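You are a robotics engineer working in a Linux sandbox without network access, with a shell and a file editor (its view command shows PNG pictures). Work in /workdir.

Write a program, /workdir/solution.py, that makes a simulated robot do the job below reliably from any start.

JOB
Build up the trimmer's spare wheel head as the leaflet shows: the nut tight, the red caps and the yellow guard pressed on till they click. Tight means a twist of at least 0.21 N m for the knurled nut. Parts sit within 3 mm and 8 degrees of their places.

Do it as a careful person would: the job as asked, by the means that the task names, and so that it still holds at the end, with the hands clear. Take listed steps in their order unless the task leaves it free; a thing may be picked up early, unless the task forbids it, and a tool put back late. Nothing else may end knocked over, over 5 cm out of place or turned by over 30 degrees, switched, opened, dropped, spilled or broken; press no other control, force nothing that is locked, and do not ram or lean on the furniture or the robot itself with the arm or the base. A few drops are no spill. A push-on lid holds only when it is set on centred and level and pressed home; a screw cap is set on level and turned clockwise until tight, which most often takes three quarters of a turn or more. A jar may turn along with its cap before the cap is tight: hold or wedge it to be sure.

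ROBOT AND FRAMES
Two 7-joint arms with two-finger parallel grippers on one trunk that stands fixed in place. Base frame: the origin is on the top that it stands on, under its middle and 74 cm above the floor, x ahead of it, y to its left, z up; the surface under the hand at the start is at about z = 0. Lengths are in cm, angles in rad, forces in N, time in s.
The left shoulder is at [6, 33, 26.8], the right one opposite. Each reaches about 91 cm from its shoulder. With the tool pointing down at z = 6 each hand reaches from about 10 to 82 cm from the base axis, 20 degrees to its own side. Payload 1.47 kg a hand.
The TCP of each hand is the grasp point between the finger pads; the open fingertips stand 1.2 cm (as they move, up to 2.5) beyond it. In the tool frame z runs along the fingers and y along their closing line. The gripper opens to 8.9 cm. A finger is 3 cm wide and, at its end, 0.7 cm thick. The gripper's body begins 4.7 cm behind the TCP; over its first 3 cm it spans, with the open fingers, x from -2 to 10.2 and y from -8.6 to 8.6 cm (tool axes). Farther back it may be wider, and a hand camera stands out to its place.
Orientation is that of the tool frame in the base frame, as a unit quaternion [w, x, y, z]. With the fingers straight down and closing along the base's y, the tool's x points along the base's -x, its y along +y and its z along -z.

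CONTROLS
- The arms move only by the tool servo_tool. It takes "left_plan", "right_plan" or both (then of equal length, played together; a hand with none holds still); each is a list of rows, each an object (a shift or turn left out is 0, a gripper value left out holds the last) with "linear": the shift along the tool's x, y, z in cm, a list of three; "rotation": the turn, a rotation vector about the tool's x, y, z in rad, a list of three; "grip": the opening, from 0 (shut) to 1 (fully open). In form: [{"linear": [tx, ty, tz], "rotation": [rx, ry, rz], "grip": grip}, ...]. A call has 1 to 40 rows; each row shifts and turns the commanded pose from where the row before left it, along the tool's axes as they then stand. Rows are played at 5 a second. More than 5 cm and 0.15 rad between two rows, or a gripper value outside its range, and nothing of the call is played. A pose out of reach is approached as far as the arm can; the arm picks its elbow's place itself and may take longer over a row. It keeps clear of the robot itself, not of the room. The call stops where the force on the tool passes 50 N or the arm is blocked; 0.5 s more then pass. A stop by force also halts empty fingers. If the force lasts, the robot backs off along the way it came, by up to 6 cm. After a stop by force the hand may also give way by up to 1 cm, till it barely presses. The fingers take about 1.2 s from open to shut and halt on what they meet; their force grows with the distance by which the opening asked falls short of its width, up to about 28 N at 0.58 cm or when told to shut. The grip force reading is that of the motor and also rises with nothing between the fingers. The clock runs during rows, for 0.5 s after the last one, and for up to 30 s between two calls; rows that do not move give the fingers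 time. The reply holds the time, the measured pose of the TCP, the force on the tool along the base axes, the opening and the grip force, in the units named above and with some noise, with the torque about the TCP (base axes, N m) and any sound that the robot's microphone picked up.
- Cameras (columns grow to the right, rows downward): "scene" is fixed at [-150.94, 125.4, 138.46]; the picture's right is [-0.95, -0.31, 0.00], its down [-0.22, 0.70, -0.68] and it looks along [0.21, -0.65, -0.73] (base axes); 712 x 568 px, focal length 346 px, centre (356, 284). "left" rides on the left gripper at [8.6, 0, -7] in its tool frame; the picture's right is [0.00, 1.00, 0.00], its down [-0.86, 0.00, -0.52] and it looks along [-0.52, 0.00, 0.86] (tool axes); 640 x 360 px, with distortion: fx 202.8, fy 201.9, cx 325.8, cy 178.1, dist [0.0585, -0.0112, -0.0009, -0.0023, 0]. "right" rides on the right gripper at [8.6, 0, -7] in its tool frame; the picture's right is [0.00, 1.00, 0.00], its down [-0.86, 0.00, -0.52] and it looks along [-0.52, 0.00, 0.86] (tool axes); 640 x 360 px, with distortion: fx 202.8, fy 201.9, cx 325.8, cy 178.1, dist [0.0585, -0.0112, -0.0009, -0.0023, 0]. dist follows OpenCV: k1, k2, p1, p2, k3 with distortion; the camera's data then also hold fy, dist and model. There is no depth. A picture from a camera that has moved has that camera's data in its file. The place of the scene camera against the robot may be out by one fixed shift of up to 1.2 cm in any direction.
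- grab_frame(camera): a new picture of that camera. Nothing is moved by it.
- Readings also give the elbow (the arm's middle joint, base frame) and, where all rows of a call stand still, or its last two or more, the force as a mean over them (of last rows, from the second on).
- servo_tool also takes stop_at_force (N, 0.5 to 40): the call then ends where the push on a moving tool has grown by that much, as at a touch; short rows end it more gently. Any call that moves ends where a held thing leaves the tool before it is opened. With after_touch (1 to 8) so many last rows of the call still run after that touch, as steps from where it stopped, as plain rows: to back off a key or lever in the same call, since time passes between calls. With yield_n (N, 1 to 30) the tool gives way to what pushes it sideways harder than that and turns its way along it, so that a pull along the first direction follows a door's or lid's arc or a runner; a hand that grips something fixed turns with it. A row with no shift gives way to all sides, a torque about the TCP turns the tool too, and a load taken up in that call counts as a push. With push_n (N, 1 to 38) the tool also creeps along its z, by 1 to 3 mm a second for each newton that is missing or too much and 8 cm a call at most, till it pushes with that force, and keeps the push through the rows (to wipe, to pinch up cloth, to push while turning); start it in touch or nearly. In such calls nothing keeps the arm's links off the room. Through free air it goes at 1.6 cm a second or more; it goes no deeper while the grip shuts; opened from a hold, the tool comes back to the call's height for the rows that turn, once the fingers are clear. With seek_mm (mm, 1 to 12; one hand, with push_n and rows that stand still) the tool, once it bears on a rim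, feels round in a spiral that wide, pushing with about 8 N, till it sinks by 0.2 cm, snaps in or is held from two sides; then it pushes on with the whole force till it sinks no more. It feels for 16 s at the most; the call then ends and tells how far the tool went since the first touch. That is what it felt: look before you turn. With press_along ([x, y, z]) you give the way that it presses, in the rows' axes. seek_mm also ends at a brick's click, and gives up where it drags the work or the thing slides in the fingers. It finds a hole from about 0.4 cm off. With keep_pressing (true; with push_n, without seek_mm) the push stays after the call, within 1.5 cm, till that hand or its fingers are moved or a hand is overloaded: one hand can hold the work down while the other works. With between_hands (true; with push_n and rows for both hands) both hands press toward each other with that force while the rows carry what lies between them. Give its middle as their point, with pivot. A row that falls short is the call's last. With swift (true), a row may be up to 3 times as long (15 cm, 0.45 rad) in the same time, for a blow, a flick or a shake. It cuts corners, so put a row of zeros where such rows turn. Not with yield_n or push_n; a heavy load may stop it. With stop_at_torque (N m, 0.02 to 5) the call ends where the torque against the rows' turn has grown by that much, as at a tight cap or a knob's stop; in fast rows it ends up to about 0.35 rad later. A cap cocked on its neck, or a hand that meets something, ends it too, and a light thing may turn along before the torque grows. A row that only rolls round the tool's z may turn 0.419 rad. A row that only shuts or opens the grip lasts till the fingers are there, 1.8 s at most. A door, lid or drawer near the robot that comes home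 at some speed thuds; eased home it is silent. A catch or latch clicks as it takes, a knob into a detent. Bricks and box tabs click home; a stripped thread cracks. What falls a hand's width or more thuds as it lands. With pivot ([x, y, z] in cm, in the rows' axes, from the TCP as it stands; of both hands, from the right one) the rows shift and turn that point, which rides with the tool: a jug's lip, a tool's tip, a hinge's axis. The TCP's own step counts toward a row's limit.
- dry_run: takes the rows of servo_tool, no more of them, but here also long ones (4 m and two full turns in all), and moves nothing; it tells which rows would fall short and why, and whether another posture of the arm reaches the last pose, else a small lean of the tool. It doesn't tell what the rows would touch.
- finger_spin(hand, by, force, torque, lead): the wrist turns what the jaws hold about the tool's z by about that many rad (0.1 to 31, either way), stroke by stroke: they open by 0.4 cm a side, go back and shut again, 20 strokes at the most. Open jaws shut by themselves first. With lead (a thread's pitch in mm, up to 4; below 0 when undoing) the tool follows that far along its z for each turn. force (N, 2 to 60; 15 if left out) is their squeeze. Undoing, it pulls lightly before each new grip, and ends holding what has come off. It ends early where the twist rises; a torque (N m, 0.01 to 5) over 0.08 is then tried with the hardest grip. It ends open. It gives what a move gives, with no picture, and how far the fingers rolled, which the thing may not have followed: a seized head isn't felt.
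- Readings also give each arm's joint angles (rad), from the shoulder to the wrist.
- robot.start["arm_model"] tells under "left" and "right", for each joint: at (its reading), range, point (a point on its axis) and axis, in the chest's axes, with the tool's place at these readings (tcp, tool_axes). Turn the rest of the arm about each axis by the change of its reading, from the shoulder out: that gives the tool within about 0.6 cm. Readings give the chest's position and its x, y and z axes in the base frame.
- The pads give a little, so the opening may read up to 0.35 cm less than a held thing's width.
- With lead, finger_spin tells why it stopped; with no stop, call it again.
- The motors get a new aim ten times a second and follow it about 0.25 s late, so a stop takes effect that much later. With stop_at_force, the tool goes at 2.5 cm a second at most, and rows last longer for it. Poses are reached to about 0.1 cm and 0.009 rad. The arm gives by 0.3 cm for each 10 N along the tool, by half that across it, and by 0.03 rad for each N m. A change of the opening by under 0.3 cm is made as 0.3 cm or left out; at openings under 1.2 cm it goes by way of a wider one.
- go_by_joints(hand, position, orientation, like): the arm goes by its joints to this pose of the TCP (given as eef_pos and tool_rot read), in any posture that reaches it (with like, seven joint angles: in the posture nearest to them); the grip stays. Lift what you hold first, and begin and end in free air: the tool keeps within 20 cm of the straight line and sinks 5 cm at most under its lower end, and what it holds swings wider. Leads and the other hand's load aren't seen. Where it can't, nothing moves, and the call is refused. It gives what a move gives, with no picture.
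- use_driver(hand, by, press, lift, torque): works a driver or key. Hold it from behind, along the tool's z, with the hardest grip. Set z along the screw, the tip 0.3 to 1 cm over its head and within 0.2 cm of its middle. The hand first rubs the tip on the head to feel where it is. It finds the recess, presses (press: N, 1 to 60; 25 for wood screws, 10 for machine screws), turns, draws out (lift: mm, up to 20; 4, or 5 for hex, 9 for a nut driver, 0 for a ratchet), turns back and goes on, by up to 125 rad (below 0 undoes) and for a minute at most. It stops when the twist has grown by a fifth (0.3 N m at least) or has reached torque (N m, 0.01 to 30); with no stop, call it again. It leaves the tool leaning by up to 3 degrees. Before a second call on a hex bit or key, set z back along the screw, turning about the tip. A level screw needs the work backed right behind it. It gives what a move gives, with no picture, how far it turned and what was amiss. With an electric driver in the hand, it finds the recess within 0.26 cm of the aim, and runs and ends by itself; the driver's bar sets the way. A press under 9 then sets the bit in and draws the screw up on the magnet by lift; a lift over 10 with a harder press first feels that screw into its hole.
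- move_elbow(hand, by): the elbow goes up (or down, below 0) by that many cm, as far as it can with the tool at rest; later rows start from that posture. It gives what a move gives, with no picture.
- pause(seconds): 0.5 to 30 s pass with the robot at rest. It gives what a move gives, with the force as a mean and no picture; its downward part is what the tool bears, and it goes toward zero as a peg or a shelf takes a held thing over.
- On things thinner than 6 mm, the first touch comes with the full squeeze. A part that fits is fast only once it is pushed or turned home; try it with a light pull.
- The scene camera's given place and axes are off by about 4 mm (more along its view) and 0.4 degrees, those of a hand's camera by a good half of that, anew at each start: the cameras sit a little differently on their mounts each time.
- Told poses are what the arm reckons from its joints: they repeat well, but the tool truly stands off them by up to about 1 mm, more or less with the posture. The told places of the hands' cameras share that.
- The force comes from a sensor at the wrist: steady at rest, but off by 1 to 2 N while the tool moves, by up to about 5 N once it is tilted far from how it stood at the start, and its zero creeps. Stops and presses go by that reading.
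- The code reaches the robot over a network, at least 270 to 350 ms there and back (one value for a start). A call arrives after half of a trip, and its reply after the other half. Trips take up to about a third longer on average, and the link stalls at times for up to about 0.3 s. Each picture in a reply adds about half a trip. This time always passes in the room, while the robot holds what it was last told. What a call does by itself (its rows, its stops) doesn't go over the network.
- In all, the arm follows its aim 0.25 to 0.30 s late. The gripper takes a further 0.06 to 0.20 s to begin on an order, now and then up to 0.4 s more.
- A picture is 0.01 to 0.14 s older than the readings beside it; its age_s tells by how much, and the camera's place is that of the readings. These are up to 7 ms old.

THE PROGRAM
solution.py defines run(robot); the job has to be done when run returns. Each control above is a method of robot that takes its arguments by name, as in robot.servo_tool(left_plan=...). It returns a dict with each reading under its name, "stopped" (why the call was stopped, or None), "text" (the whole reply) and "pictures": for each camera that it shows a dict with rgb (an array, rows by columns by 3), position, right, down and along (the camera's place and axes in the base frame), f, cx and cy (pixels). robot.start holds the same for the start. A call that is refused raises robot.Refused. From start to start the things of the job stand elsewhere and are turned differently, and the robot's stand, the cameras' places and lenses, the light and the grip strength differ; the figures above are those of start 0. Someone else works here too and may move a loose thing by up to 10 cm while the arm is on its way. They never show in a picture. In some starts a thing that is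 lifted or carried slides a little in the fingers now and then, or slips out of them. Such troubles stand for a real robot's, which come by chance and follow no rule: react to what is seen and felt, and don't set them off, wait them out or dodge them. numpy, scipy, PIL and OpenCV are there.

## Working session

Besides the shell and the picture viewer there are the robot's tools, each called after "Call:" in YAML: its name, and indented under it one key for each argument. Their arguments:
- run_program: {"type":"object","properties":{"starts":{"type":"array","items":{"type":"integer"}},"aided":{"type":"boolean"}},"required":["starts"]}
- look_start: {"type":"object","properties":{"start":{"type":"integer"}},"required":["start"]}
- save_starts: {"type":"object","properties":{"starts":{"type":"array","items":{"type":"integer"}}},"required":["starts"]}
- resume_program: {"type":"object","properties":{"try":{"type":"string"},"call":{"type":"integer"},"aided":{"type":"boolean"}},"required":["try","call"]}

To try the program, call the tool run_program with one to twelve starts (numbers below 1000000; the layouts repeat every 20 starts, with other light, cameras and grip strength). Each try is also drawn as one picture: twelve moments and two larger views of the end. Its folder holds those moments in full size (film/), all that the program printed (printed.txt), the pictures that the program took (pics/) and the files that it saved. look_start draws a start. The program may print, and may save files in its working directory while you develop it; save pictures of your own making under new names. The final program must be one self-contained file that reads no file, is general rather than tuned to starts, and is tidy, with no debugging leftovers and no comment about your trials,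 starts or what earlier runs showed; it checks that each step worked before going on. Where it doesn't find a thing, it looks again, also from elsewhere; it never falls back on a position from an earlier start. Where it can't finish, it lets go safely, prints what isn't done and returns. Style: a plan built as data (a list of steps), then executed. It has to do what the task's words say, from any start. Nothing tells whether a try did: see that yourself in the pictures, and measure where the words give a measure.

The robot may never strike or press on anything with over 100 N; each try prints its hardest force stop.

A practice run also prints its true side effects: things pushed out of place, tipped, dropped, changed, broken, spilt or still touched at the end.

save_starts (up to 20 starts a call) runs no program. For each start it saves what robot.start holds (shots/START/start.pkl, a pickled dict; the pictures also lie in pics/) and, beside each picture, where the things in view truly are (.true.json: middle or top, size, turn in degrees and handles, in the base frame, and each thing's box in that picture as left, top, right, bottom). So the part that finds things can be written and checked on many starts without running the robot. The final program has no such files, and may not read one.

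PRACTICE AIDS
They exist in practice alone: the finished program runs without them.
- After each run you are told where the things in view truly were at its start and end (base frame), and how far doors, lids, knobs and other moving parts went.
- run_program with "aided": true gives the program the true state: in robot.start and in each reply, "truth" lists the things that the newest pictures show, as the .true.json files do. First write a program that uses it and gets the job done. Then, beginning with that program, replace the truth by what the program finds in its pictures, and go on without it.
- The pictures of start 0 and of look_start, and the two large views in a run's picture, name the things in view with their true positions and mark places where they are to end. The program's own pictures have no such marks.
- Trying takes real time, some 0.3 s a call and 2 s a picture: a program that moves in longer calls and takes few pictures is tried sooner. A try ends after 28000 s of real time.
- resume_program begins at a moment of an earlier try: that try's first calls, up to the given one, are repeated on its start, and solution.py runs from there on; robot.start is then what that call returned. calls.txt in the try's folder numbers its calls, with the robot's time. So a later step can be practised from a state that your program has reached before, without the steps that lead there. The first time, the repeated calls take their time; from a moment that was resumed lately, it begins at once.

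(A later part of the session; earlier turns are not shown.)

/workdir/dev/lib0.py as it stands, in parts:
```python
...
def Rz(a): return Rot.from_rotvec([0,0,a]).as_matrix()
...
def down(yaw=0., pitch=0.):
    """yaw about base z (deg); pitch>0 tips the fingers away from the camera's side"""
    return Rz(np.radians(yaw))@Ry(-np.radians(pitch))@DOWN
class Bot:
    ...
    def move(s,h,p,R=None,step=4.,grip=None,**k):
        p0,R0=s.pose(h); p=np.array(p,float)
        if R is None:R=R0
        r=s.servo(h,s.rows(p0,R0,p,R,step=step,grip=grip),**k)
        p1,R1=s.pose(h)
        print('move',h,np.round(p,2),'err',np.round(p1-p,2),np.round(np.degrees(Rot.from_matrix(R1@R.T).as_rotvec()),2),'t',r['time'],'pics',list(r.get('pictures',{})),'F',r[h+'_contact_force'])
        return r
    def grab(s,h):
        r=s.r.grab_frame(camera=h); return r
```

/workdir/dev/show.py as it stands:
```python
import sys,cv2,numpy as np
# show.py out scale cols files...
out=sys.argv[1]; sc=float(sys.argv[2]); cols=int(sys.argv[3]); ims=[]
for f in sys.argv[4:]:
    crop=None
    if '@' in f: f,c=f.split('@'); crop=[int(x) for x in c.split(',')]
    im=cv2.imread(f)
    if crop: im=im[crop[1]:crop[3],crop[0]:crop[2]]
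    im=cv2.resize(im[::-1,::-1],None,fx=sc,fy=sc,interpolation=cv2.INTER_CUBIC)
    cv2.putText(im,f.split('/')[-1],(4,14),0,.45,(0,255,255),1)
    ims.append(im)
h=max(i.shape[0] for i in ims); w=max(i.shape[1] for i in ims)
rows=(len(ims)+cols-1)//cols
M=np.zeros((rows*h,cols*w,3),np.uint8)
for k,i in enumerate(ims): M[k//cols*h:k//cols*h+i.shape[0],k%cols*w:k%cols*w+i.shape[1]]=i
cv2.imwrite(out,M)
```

View /tmp/a.png

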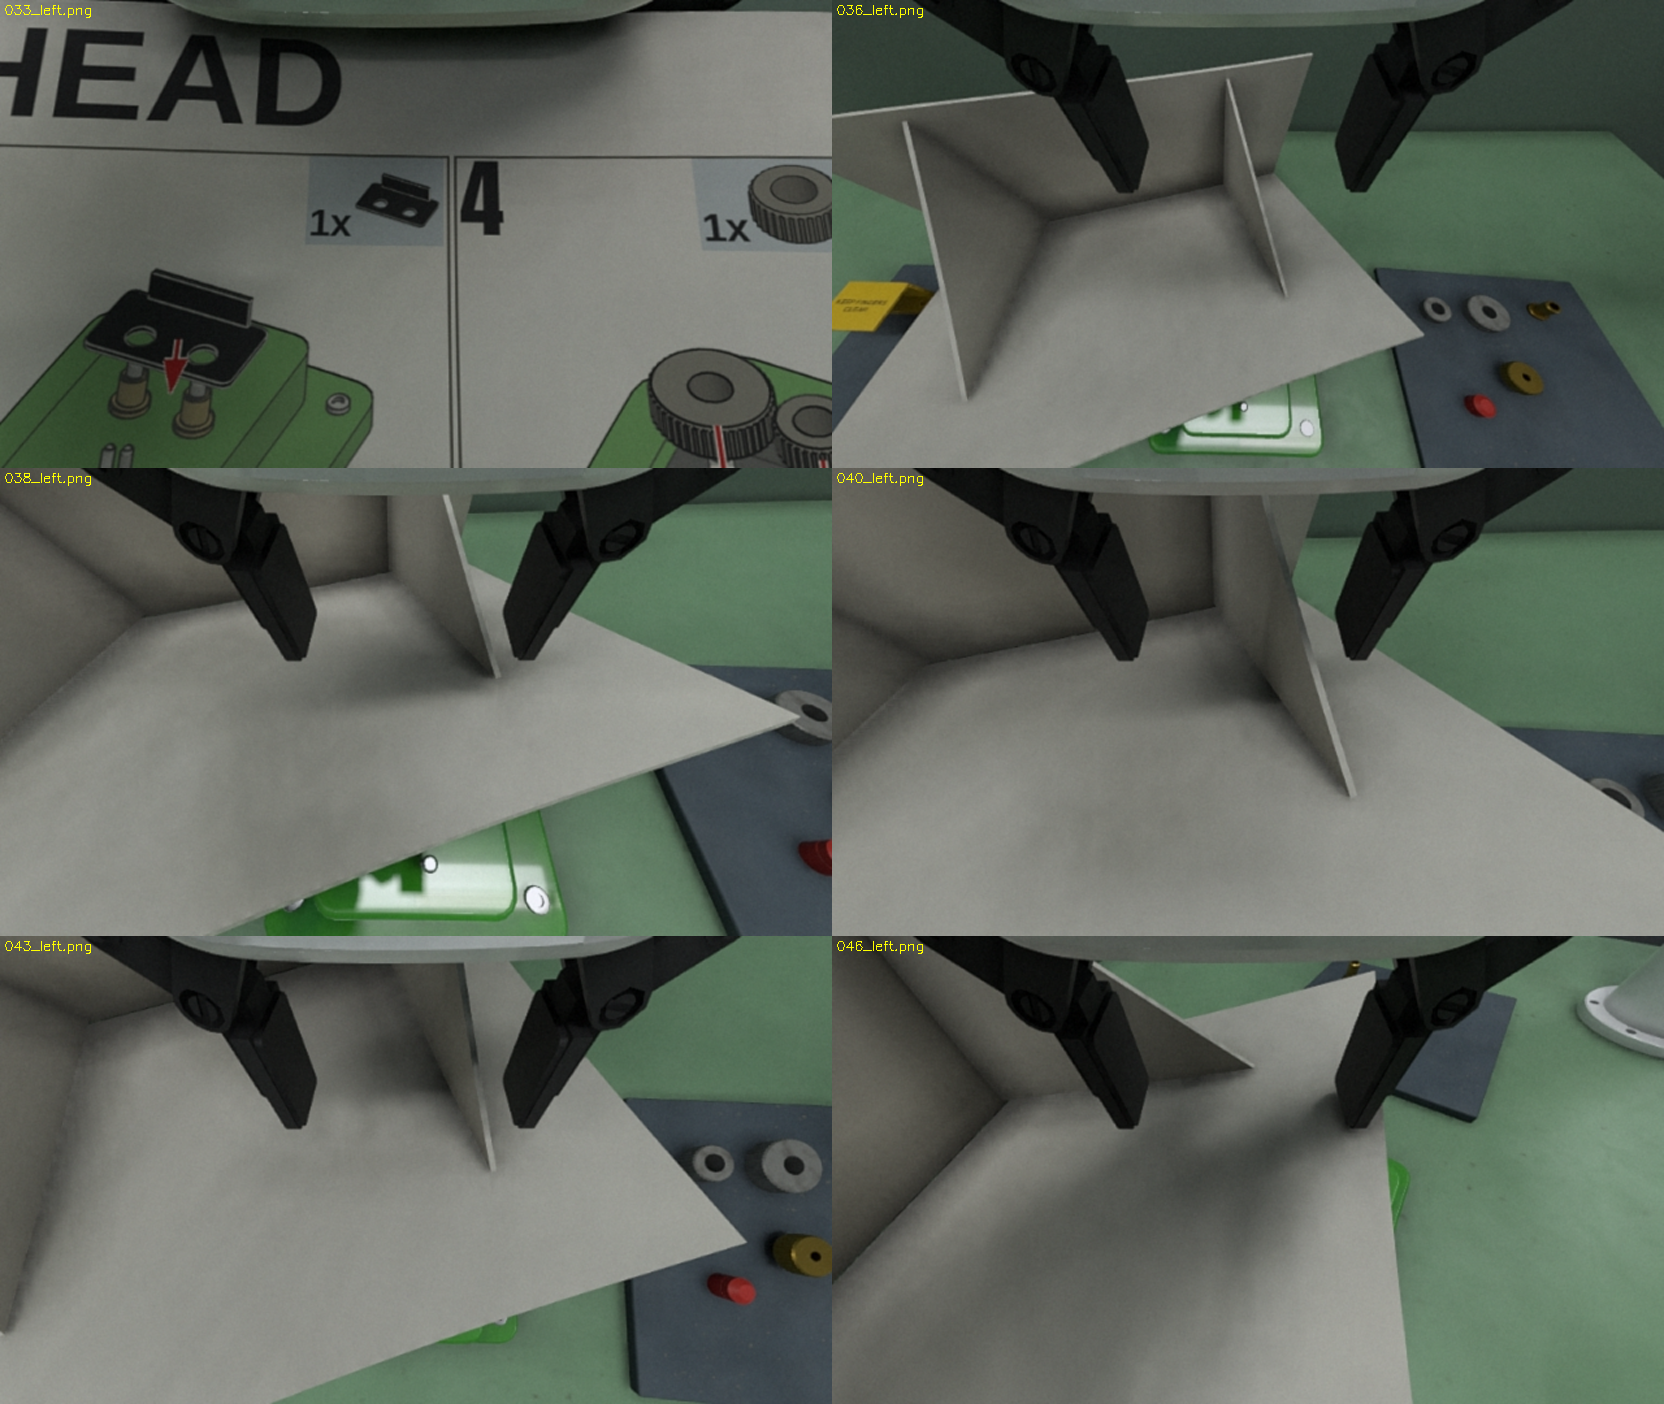

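View /tmp/b.png

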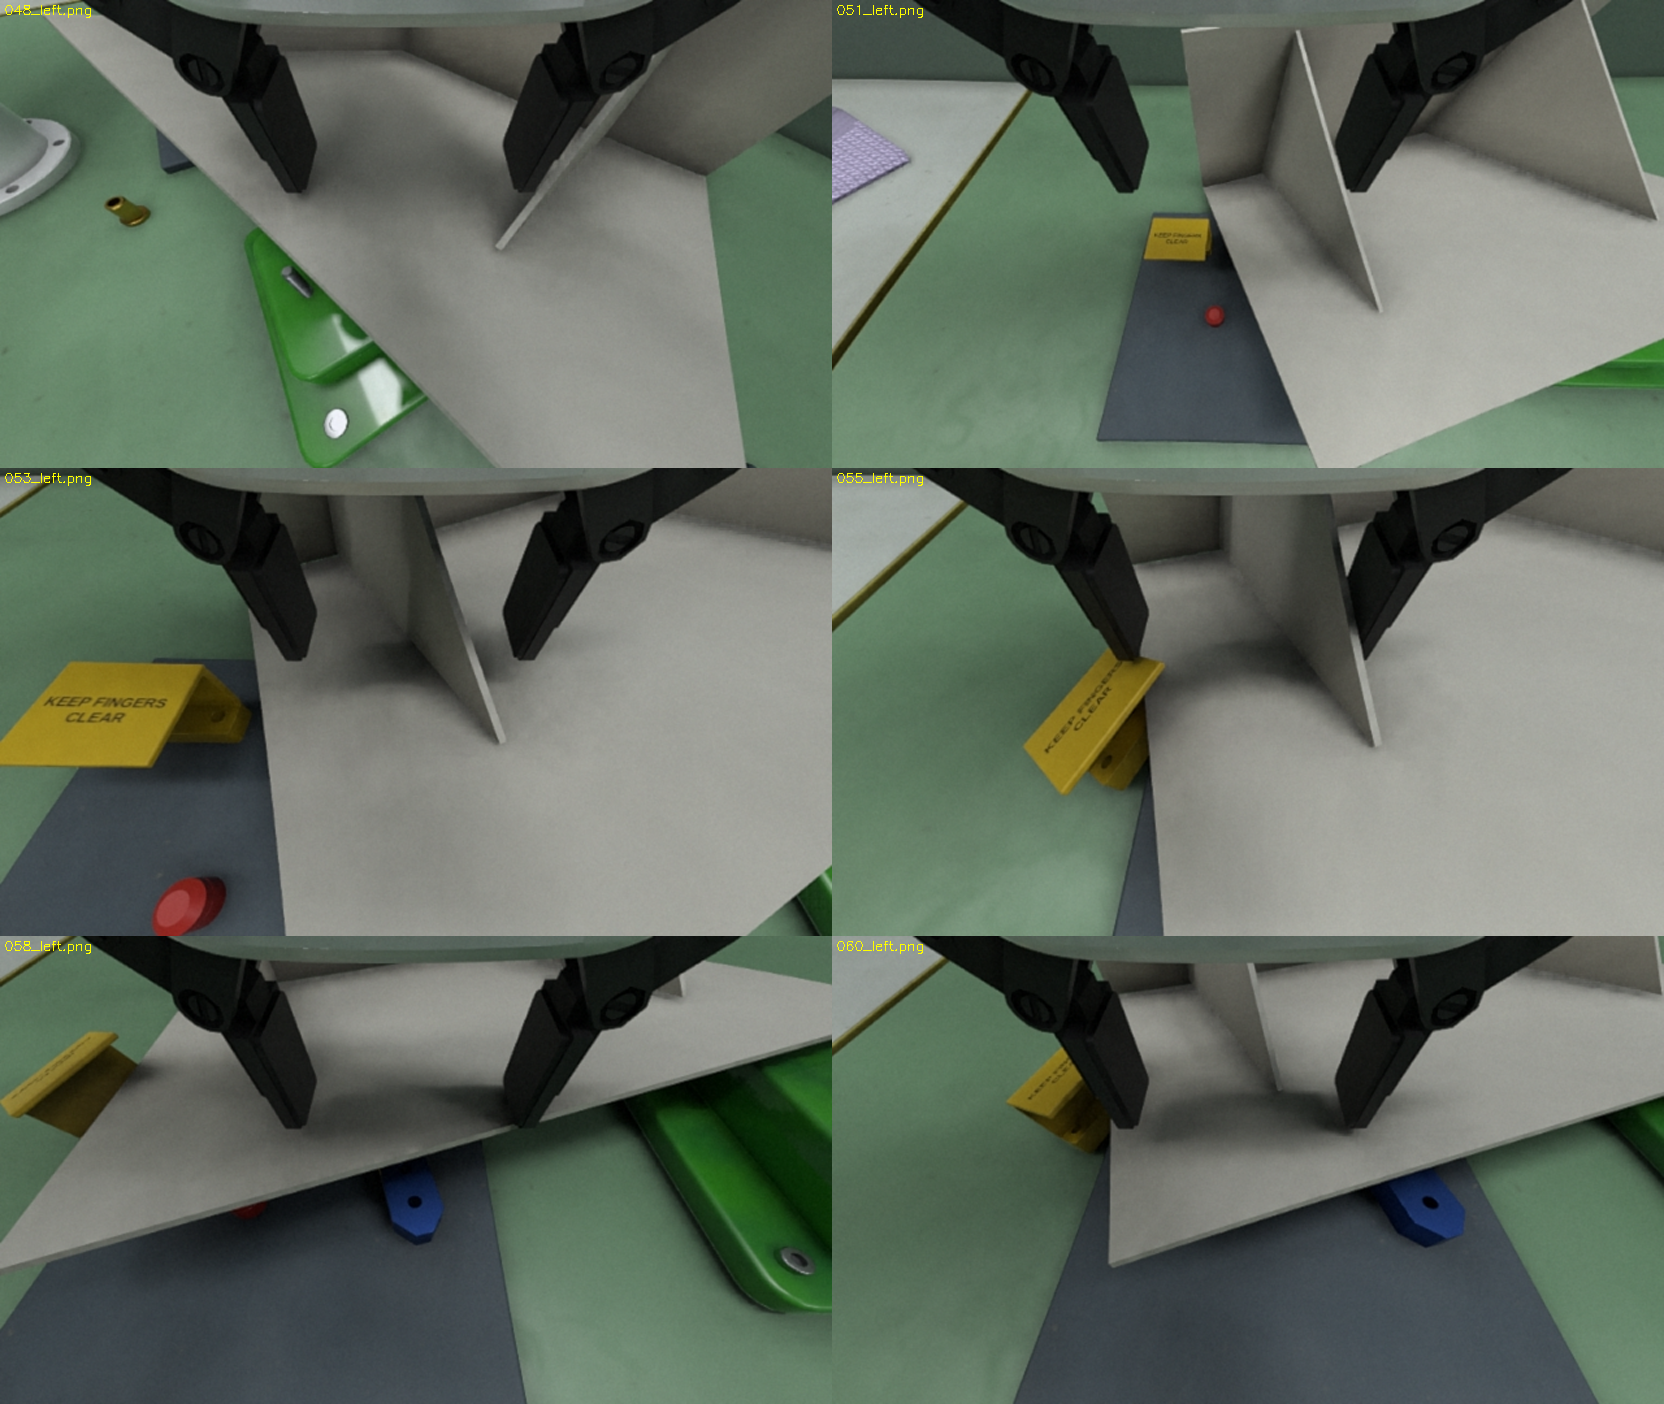

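View /tmp/c.png

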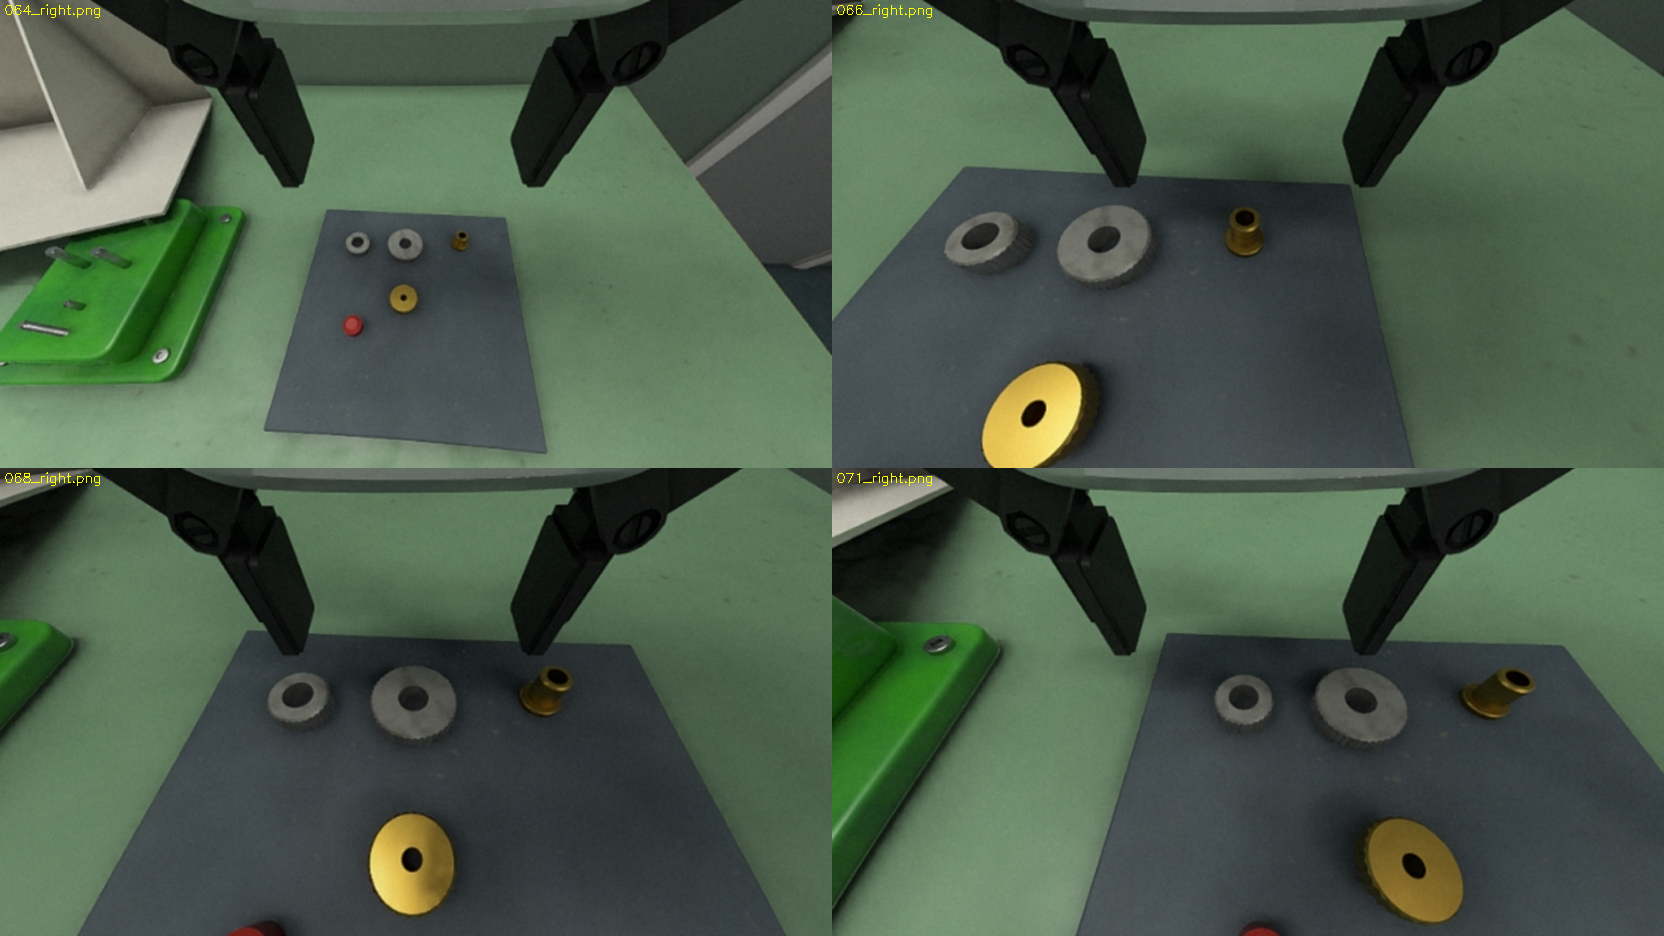

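```bash
cd /workdir; cat dev/lib0.py > solution.py; cat >> solution.py <<'EOF'
def run(robot):
    b=Bot(robot)
    T={t['name']:t for t in robot.start['truth']}
    L=np.array(T['wheel head leaflet']['centre']); C=np.array(T['head casting']['centre'])
    n=np.array([-.89,0,.45]); up=np.array([.45,0,.89]); L=np.array([L[0]-2.95,L[1],13.25])
    b.move('right',[35,-35,25],down())
    R=down(0,30)
    b.move('left',L+n*8+up*8,R); b.grab('left')
    for v,ys in ((4,(14,5,-5,-14)),(-3,(-9,9))):
        for y in ys:
            P=L+up*v+np.array([0,y,0])+n*4
            b.move('left',P,R); b.grab('left')
    b.move('left',[C[0]+2,C[1],25],down()); b.grab('left')
    for d,z,yaw,pit in [(2,12,0,0),(8,12,0,0),(0,10,0,0),(5,11,0,-25),(0,10,0,25),(0,10,-45,0),(0,10,-90,0),(0,10,45,0),(0,10,90,0)]:
        b.move('left',[C[0]+d,C[1],z],down(yaw,pit)); b.grab('left'); print(b.last['text'].split('\n')[7:10])
    G=np.array(T['guard board']['centre']); W=np.array(T['wheel board']['centre'])
    b.move('left',[G[0],G[1],20],down(0,0)); b.grab('left')
    for nm,z in [('dust shield',6),('finger guard',7.5),('edge guide',5),('spindle cap',5)]:
        c=T[nm]['centre']
        for yaw,pit,d in [(0,0,2),(0,25,0),(70,10,1),(-70,10,1)]:
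            R=down(yaw,pit)
            b.move('left',np.array([c[0],c[1],max(z,7.5) if yaw else z])+Rz(np.radians(yaw))@[d,0,0],R); b.grab('left')
        b.move('left',[c[0],c[1],12],down())
    b.move('left',[G[0],G[1],20],down(0,0))
    b.move('right',[W[0],W[1],20],down(0,0)); b.grab('right')
    for nm in ['flanged bush','spare feed wheel','spare pinch wheel','knurled nut']:
        c=T[nm]['centre']
        b.move('right',[c[0]+3,c[1],4.5],down(0,0)); r=b.grab('right')
        b.move('right',[c[0],c[1],4.5],down(0,30)); r=b.grab('right')
    print(r['truth'])
EOF
```

```text
(no output)
```

Call:
run_program:
  starts: [0]
  aided: true

```text
start 0: the program ran to its end; ended at 127 s after 92 calls; force stops 0; side effects: none; picture: runs/004_start0/film.png
truly, at the start (base frame, cm): flanged bush middle [36.6, -26.3, 1.9], turned -84.0 degrees; dust shield middle [35.9, 30.3, 2.6], turned 82.0 degrees; spare feed wheel middle [36.1, -20.2, 1.5], turned -166.0 degrees; spare pinch wheel middle [36.2, -15.0, 1.5], turned -94.0 degrees; edge guide middle [28.5, 29.9, 1.7], turned 104.0 degrees; spindle cap middle [28.5, 38.7, 1.7], turned 148.0 degrees; knurled nut middle [29.9, -20.0, 1.7], turned -94.0 degrees; finger guard middle [35.2, 42.3, 3.1], turned -92.0 degrees; wheel board middle [30.3, -20.6, 0.5], turned -94.0 degrees; wheel head leaflet middle [59.8, 8.2, 13.3], turned -91.0 degrees; head casting middle [33.0, 7.0, 3.7], turned -90.0 degrees; guard board middle [30.2, 36.3, 0.8], turned -92.0 degrees
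truly, at the end (base frame, cm): flanged bush middle [16.1, 21.7, 1.0], turned -46.0 degrees; flanged bush middle [36.6, -26.3, 1.9], turned -84.0 degrees; dust shield middle [35.9, 30.3, 2.6], turned 82.0 degrees; spare feed wheel middle [36.1, -20.2, 1.5], turned -166.0 degrees; spare pinch wheel middle [36.2, -15.0, 1.5], turned -94.0 degrees; edge guide middle [28.5, 29.9, 1.7], turned 104.0 degrees; spindle cap middle [27.5, -15.3, 1.7], turned -151.0 degrees; spindle cap middle [28.5, 38.7, 1.7], turned 148.0 degrees; knurled nut middle [29.9, -20.0, 1.7], turned -94.0 degrees; finger guard middle [35.2, 42.3, 3.1], turned -92.0 degrees; wheel board middle [30.3, -20.6, 0.5], turned -94.0 degrees; guard board middle [30.2, 36.3, 0.8], turned -92.0 degrees; head casting middle [33.0, 7.0, 3.7], turned -90.0 degrees; wheel head leaflet middle [59.8, 8.2, 13.3], turned -91.0 degrees
.1 -20.2   4.5] err [ 0.05 -0.06 -0.09] [-0.34  0.11  0.23] t 115.2 pics [] F [0.0, 0.1, -0.2]
move right [ 36.1 -20.2   4.5] err [-0.05  0.04  0.02] [ 0.23  0.09 -0.41] t 117.5 pics [] F [0.1, 0.2, 0.1]
move right [ 39.2 -15.    4.5] err [ 0.03  0.   -0.03] [0.   0.23 0.  ] t 119.9 pics [] F [0.2, 0.3, -0.1]
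move right [ 36.2 -15.    4.5] err [-0.03 -0.01 -0.02] [-0.17 -0.13  0.19] t 122.3 pics [] F [-0.1, 0.1, 0.2]
move right [ 32.9 -20.    4.5] err [-0.01 -0.03 -0.03] [ 0.34 -0.23 -0.11] t 124.5 pics [] F [0.0, -0.1, -0.1]
move right [ 29.9 -20.    4.5] err [-0.03  0.06  0.06] [-0.39  0.2   0.13] t 126.6 pics [] F [-0.1, 0.3, 0.0]
[{'name': 'flanged bush', 'centre': [16.1, 21.7, 1.0], 'size': [1.9, 1.9, 2.0], 'yaw': -46.0, 'tilt': 0, 'foot_top_z': [0.0, 2.0]}, {'name': 'flanged bush', 'centre': [36.6, -26.3, 1.9], 'size': [1.9, 1.9, 2.0], 'yaw': -84.0, 'tilt': 0, 'foot_top_z': [0.9, 2.9]}, {'name': 'dust shield', 'centre': [35.9, 30.3, 2.6], 'size': [8.0, 4.5, 2.0], 'yaw': 82.0, 'tilt': 0, 'foot_top_z': [1.6, 3.6]}, {'name': 'spare feed wheel', 'centre': [36.1, -20.2, 1.5], 'size': [3.9, 3.9, 1.2], 'yaw': -166.0, 'tilt': 0, 'foot_top_z': [0.9, 2.1]}, {'name': 'spare pinch wheel', 'centre': [36.2, -15.0, 1.5], 'size': [2.7, 2.7, 1.2], 'yaw': -94.0, 'tilt': 0, 'foot_top_z': [0.9, 2.1]}, {'name': 'edge guide', 'centre': [28.5, 29.9, 1.7], 'size': [2.6, 5.1, 1.6], 'yaw': 104.0, 'tilt': 0, 'foot_top_z': [0.9, 2.5]}, {'name': 'spindle cap', 'centre': [27.5, -15.3, 1.7], 'size': [1.7, 1.7, 1.6], 'yaw': -151.0, 'tilt': 0, 'foot_top_z': [0.9, 2.5]}, {'name': 'spindle cap', 'centre': [28.5, 38.7, 1.7], 'size': [1.7, 1.7, 1.6], 'yaw': 148.0, 'tilt': 0, 'foot_top_z': [0.9, 2.5]}, {'name': 'knurled nut', 'centre': [29.9, -20.0, 1.7], 'size': [2.8, 2.8, 1.6], 'yaw': -94.0, 'tilt': 0, 'foot_top_z': [0.9, 2.5]}, {'name': 'finger guard', 'centre': [35.2, 42.3, 3.1], 'size': [5.6, 4.6, 4.3], 'yaw': -92.0, 'tilt': 0, 'foot_top_z': [0.9, 5.2]}, {'name': 'wheel board', 'centre': [30.3, -20.6, 0.5], 'size': [22.0, 22.0, 0.9], 'yaw': -94.0, 'tilt': 0, 'foot_top_z': [0.0, 0.9]}, {'name': 'guard board',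 'centre': [30.2, 36.3, 0.8], 'size': [22.0, 22.0, 1.6], 'yaw': -92.0, 'tilt': 0, 'foot_top_z': [0.0, 1.6]}, {'name': 'head casting', 'centre': [33.0, 7.0, 3.7], 'size': [15.6, 18.4, 7.4], 'yaw': -90.0, 'tilt': 0, 'foot_top_z': [0.0, 7.4]}, {'name': 'wheel head leaflet', 'centre': [59.8, 8.2, 13.3], 'size': [42.0, 19.3, 26.5], 'yaw': -91.0, 'tilt': 0, 'foot_top_z': [0.0, 26.5]}]
```

```bash
cd /workdir; grep -v "^\[{" runs/004_start0/printed.txt | cut -c1-250 | sed -n 9,30p; P=runs/004_start0/pics; F=($(ls $P/*.png | grep -v 000_)); echo ${#F[@]} ${F[@]##*/}; python3 dev/show.py /tmp/a.png 1.3 2 ${F[@]:1:6};  python3 dev/show.py /tmp/b.png 1.3 2 ${F[@]:7:6}; python3 dev/show.py /tmp/c.png 1.3 2 ${F[@]:13:6}
```

```text
move left [35.  7. 25.] err [ 0.06 -0.05  0.09] [0. 0. 0.] t 19.5 pics [] F [-0.3, 0.1, 0.1]
move left [35.  7. 12.] err [-0.02  0.08  0.05] [0.11 0.23 0.11] t 21.7 pics [] F [-0.3, 0.1, 0.2]
['left_joint angles: [1.477, -0.134, -0.747, 2.487, -0.131, 0.763, -2.311]', 'left_elbow: [9.51, 33.41, 56.4]', 'right_eef_pos: [35.01, -35.0, 24.97]']
move left [41.  7. 12.] err [ 0.   -0.1  -0.11] [0.11 0.34 0.  ] t 23.6 pics [] F [-0.6, -0.1, -0.1]
['left_joint angles: [1.435, 0.073, -0.798, 2.318, 0.079, 0.778, -2.559]', 'left_elbow: [10.51, 27.8, 55.79]', 'right_eef_pos: [35.01, -35.0, 24.97]']
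move left [33.  7. 10.] err [-0.06 -0.04 -0.02] [ 0.11 -0.34  0.  ] t 25.6 pics [] F [-0.4, -0.1, -0.3]
['left_joint angles: [1.552, -0.141, -0.789, 2.562, -0.169, 0.682, -2.243]', 'left_elbow: [9.7, 33.49, 56.31]', 'right_eef_pos: [35.01, -35.0, 24.96]']
move left [38.  7. 11.] err [0.09 0.05 0.01] [-0.19  0.07 -0.31] t 27.9 pics [] F [0.2, -0.1, -0.3]
['left_joint angles: [1.33, 0.368, -0.834, 2.044, 0.485, 1.299, -2.913]', 'left_elbow: [13.1, 20.48, 52.9]', 'right_eef_pos: [35.01, -35.0, 24.97]']
move left [33.  7. 10.] err [-0.1  -0.02 -0.02] [-0.05  0.04  0.22] t 30.7 pics [] F [-0.4, 0.4, -0.2]
['left_joint angles: [1.405, -0.229, -0.574, 2.728, -1.021, 0.522, -1.426]', 'left_elbow: [8.41, 35.81, 56.3]', 'right_eef_pos: [35.02, -34.99, 24.97]']
move left [33.  7. 10.] err [ 0.05 -0.04  0.04] [ 0.04  0.11 -0.03] t 33.5 pics [] F [-0.1, 0.0, -0.1]
['left_joint angles: [1.84, -0.199, -1.087, 2.55, -0.269, 0.707, -2.96]', 'left_elbow: [11.39, 34.99, 55.99]', 'right_eef_pos: [35.01, -34.99, 24.97]']
move left [33.  7. 10.] err [ 0.02  0.   -0.08] [0.   0.   0.08] t 36.2 pics [] F [-0.1, -0.1, -0.1]
['left_joint angles: [2.34, -1.274, -1.398, 2.445, -1.248, 1.452, -3.06]', 'left_elbow: [28.99, 49.3, 36.2]', 'right_eef_pos: [35.02, -34.99, 24.97]']
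move left [33.  7. 10.] err [-0.02  0.04 -0.08] [ 0.19 -0.17  0.39] t 41.1 pics [] F [-0.2, 0.2, -0.1]
['left_joint angles: [2.274, -0.93, -1.436, 2.473, -1.052, 1.161, -0.81]', 'left_elbow: [24.91, 47.2, 44.89]', 'right_eef_pos: [35.02, -35.0, 24.97]']
move left [33.  7. 10.] err [0.04 0.03 0.01] [ 0.    0.   -0.32] t 43.6 pics [] F [-0.2, 0.3, 0.0]
['left_joint angles: [2.241, -0.785, -1.438, 2.485, -0.948, 1.045, -0.11]', 'left_elbow: [22.71, 45.59, 48.0]', 'right_eef_pos: [35.02, -35.0, 24.97]']
move left [30.2 36.3 20. ] err [-0.07  0.04 -0.04] [-0.34 -0.11 -0.11] t 47.4 pics [] F [-0.3, -0.3, -0.1]
move left [37.9 30.3  6. ] err [ 0.03  0.04 -0.14] [0.23 0.23 0.  ] t 49.9 pics [] F [0.0, 0.1, -0.3]
move left [35.9 30.3  6. ] err [ 0.03 -0.07  0.11] [ 0.09 -0.41  0.14] t 52.1 pics [] F [-0.5, 0.1, 0.1]
43 003_left.png 006_left.png 008_left.png 010_left.png 013_left.png 015_left.png 017_left.png 020_left.png 022_left.png 024_left.png 027_left.png 029_left.png 032_left.png 034_left.png 037_left.png 039_left.png 042_left.png 045_left.png 047_left.png 049_left.png 052_left.png 055_left.png 058_left.png 061_left.png 063_left.png 066_left.png 069_left.png 072_left.png 074_left.png 077_left.png 080_left.png 083_left.png 085_left.png 088_left.png 093_right.png 095_right.png 097_right.png 100_right.png 102_right.png 105_right.png 107_right.png 109_right.png 112_right.png
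```

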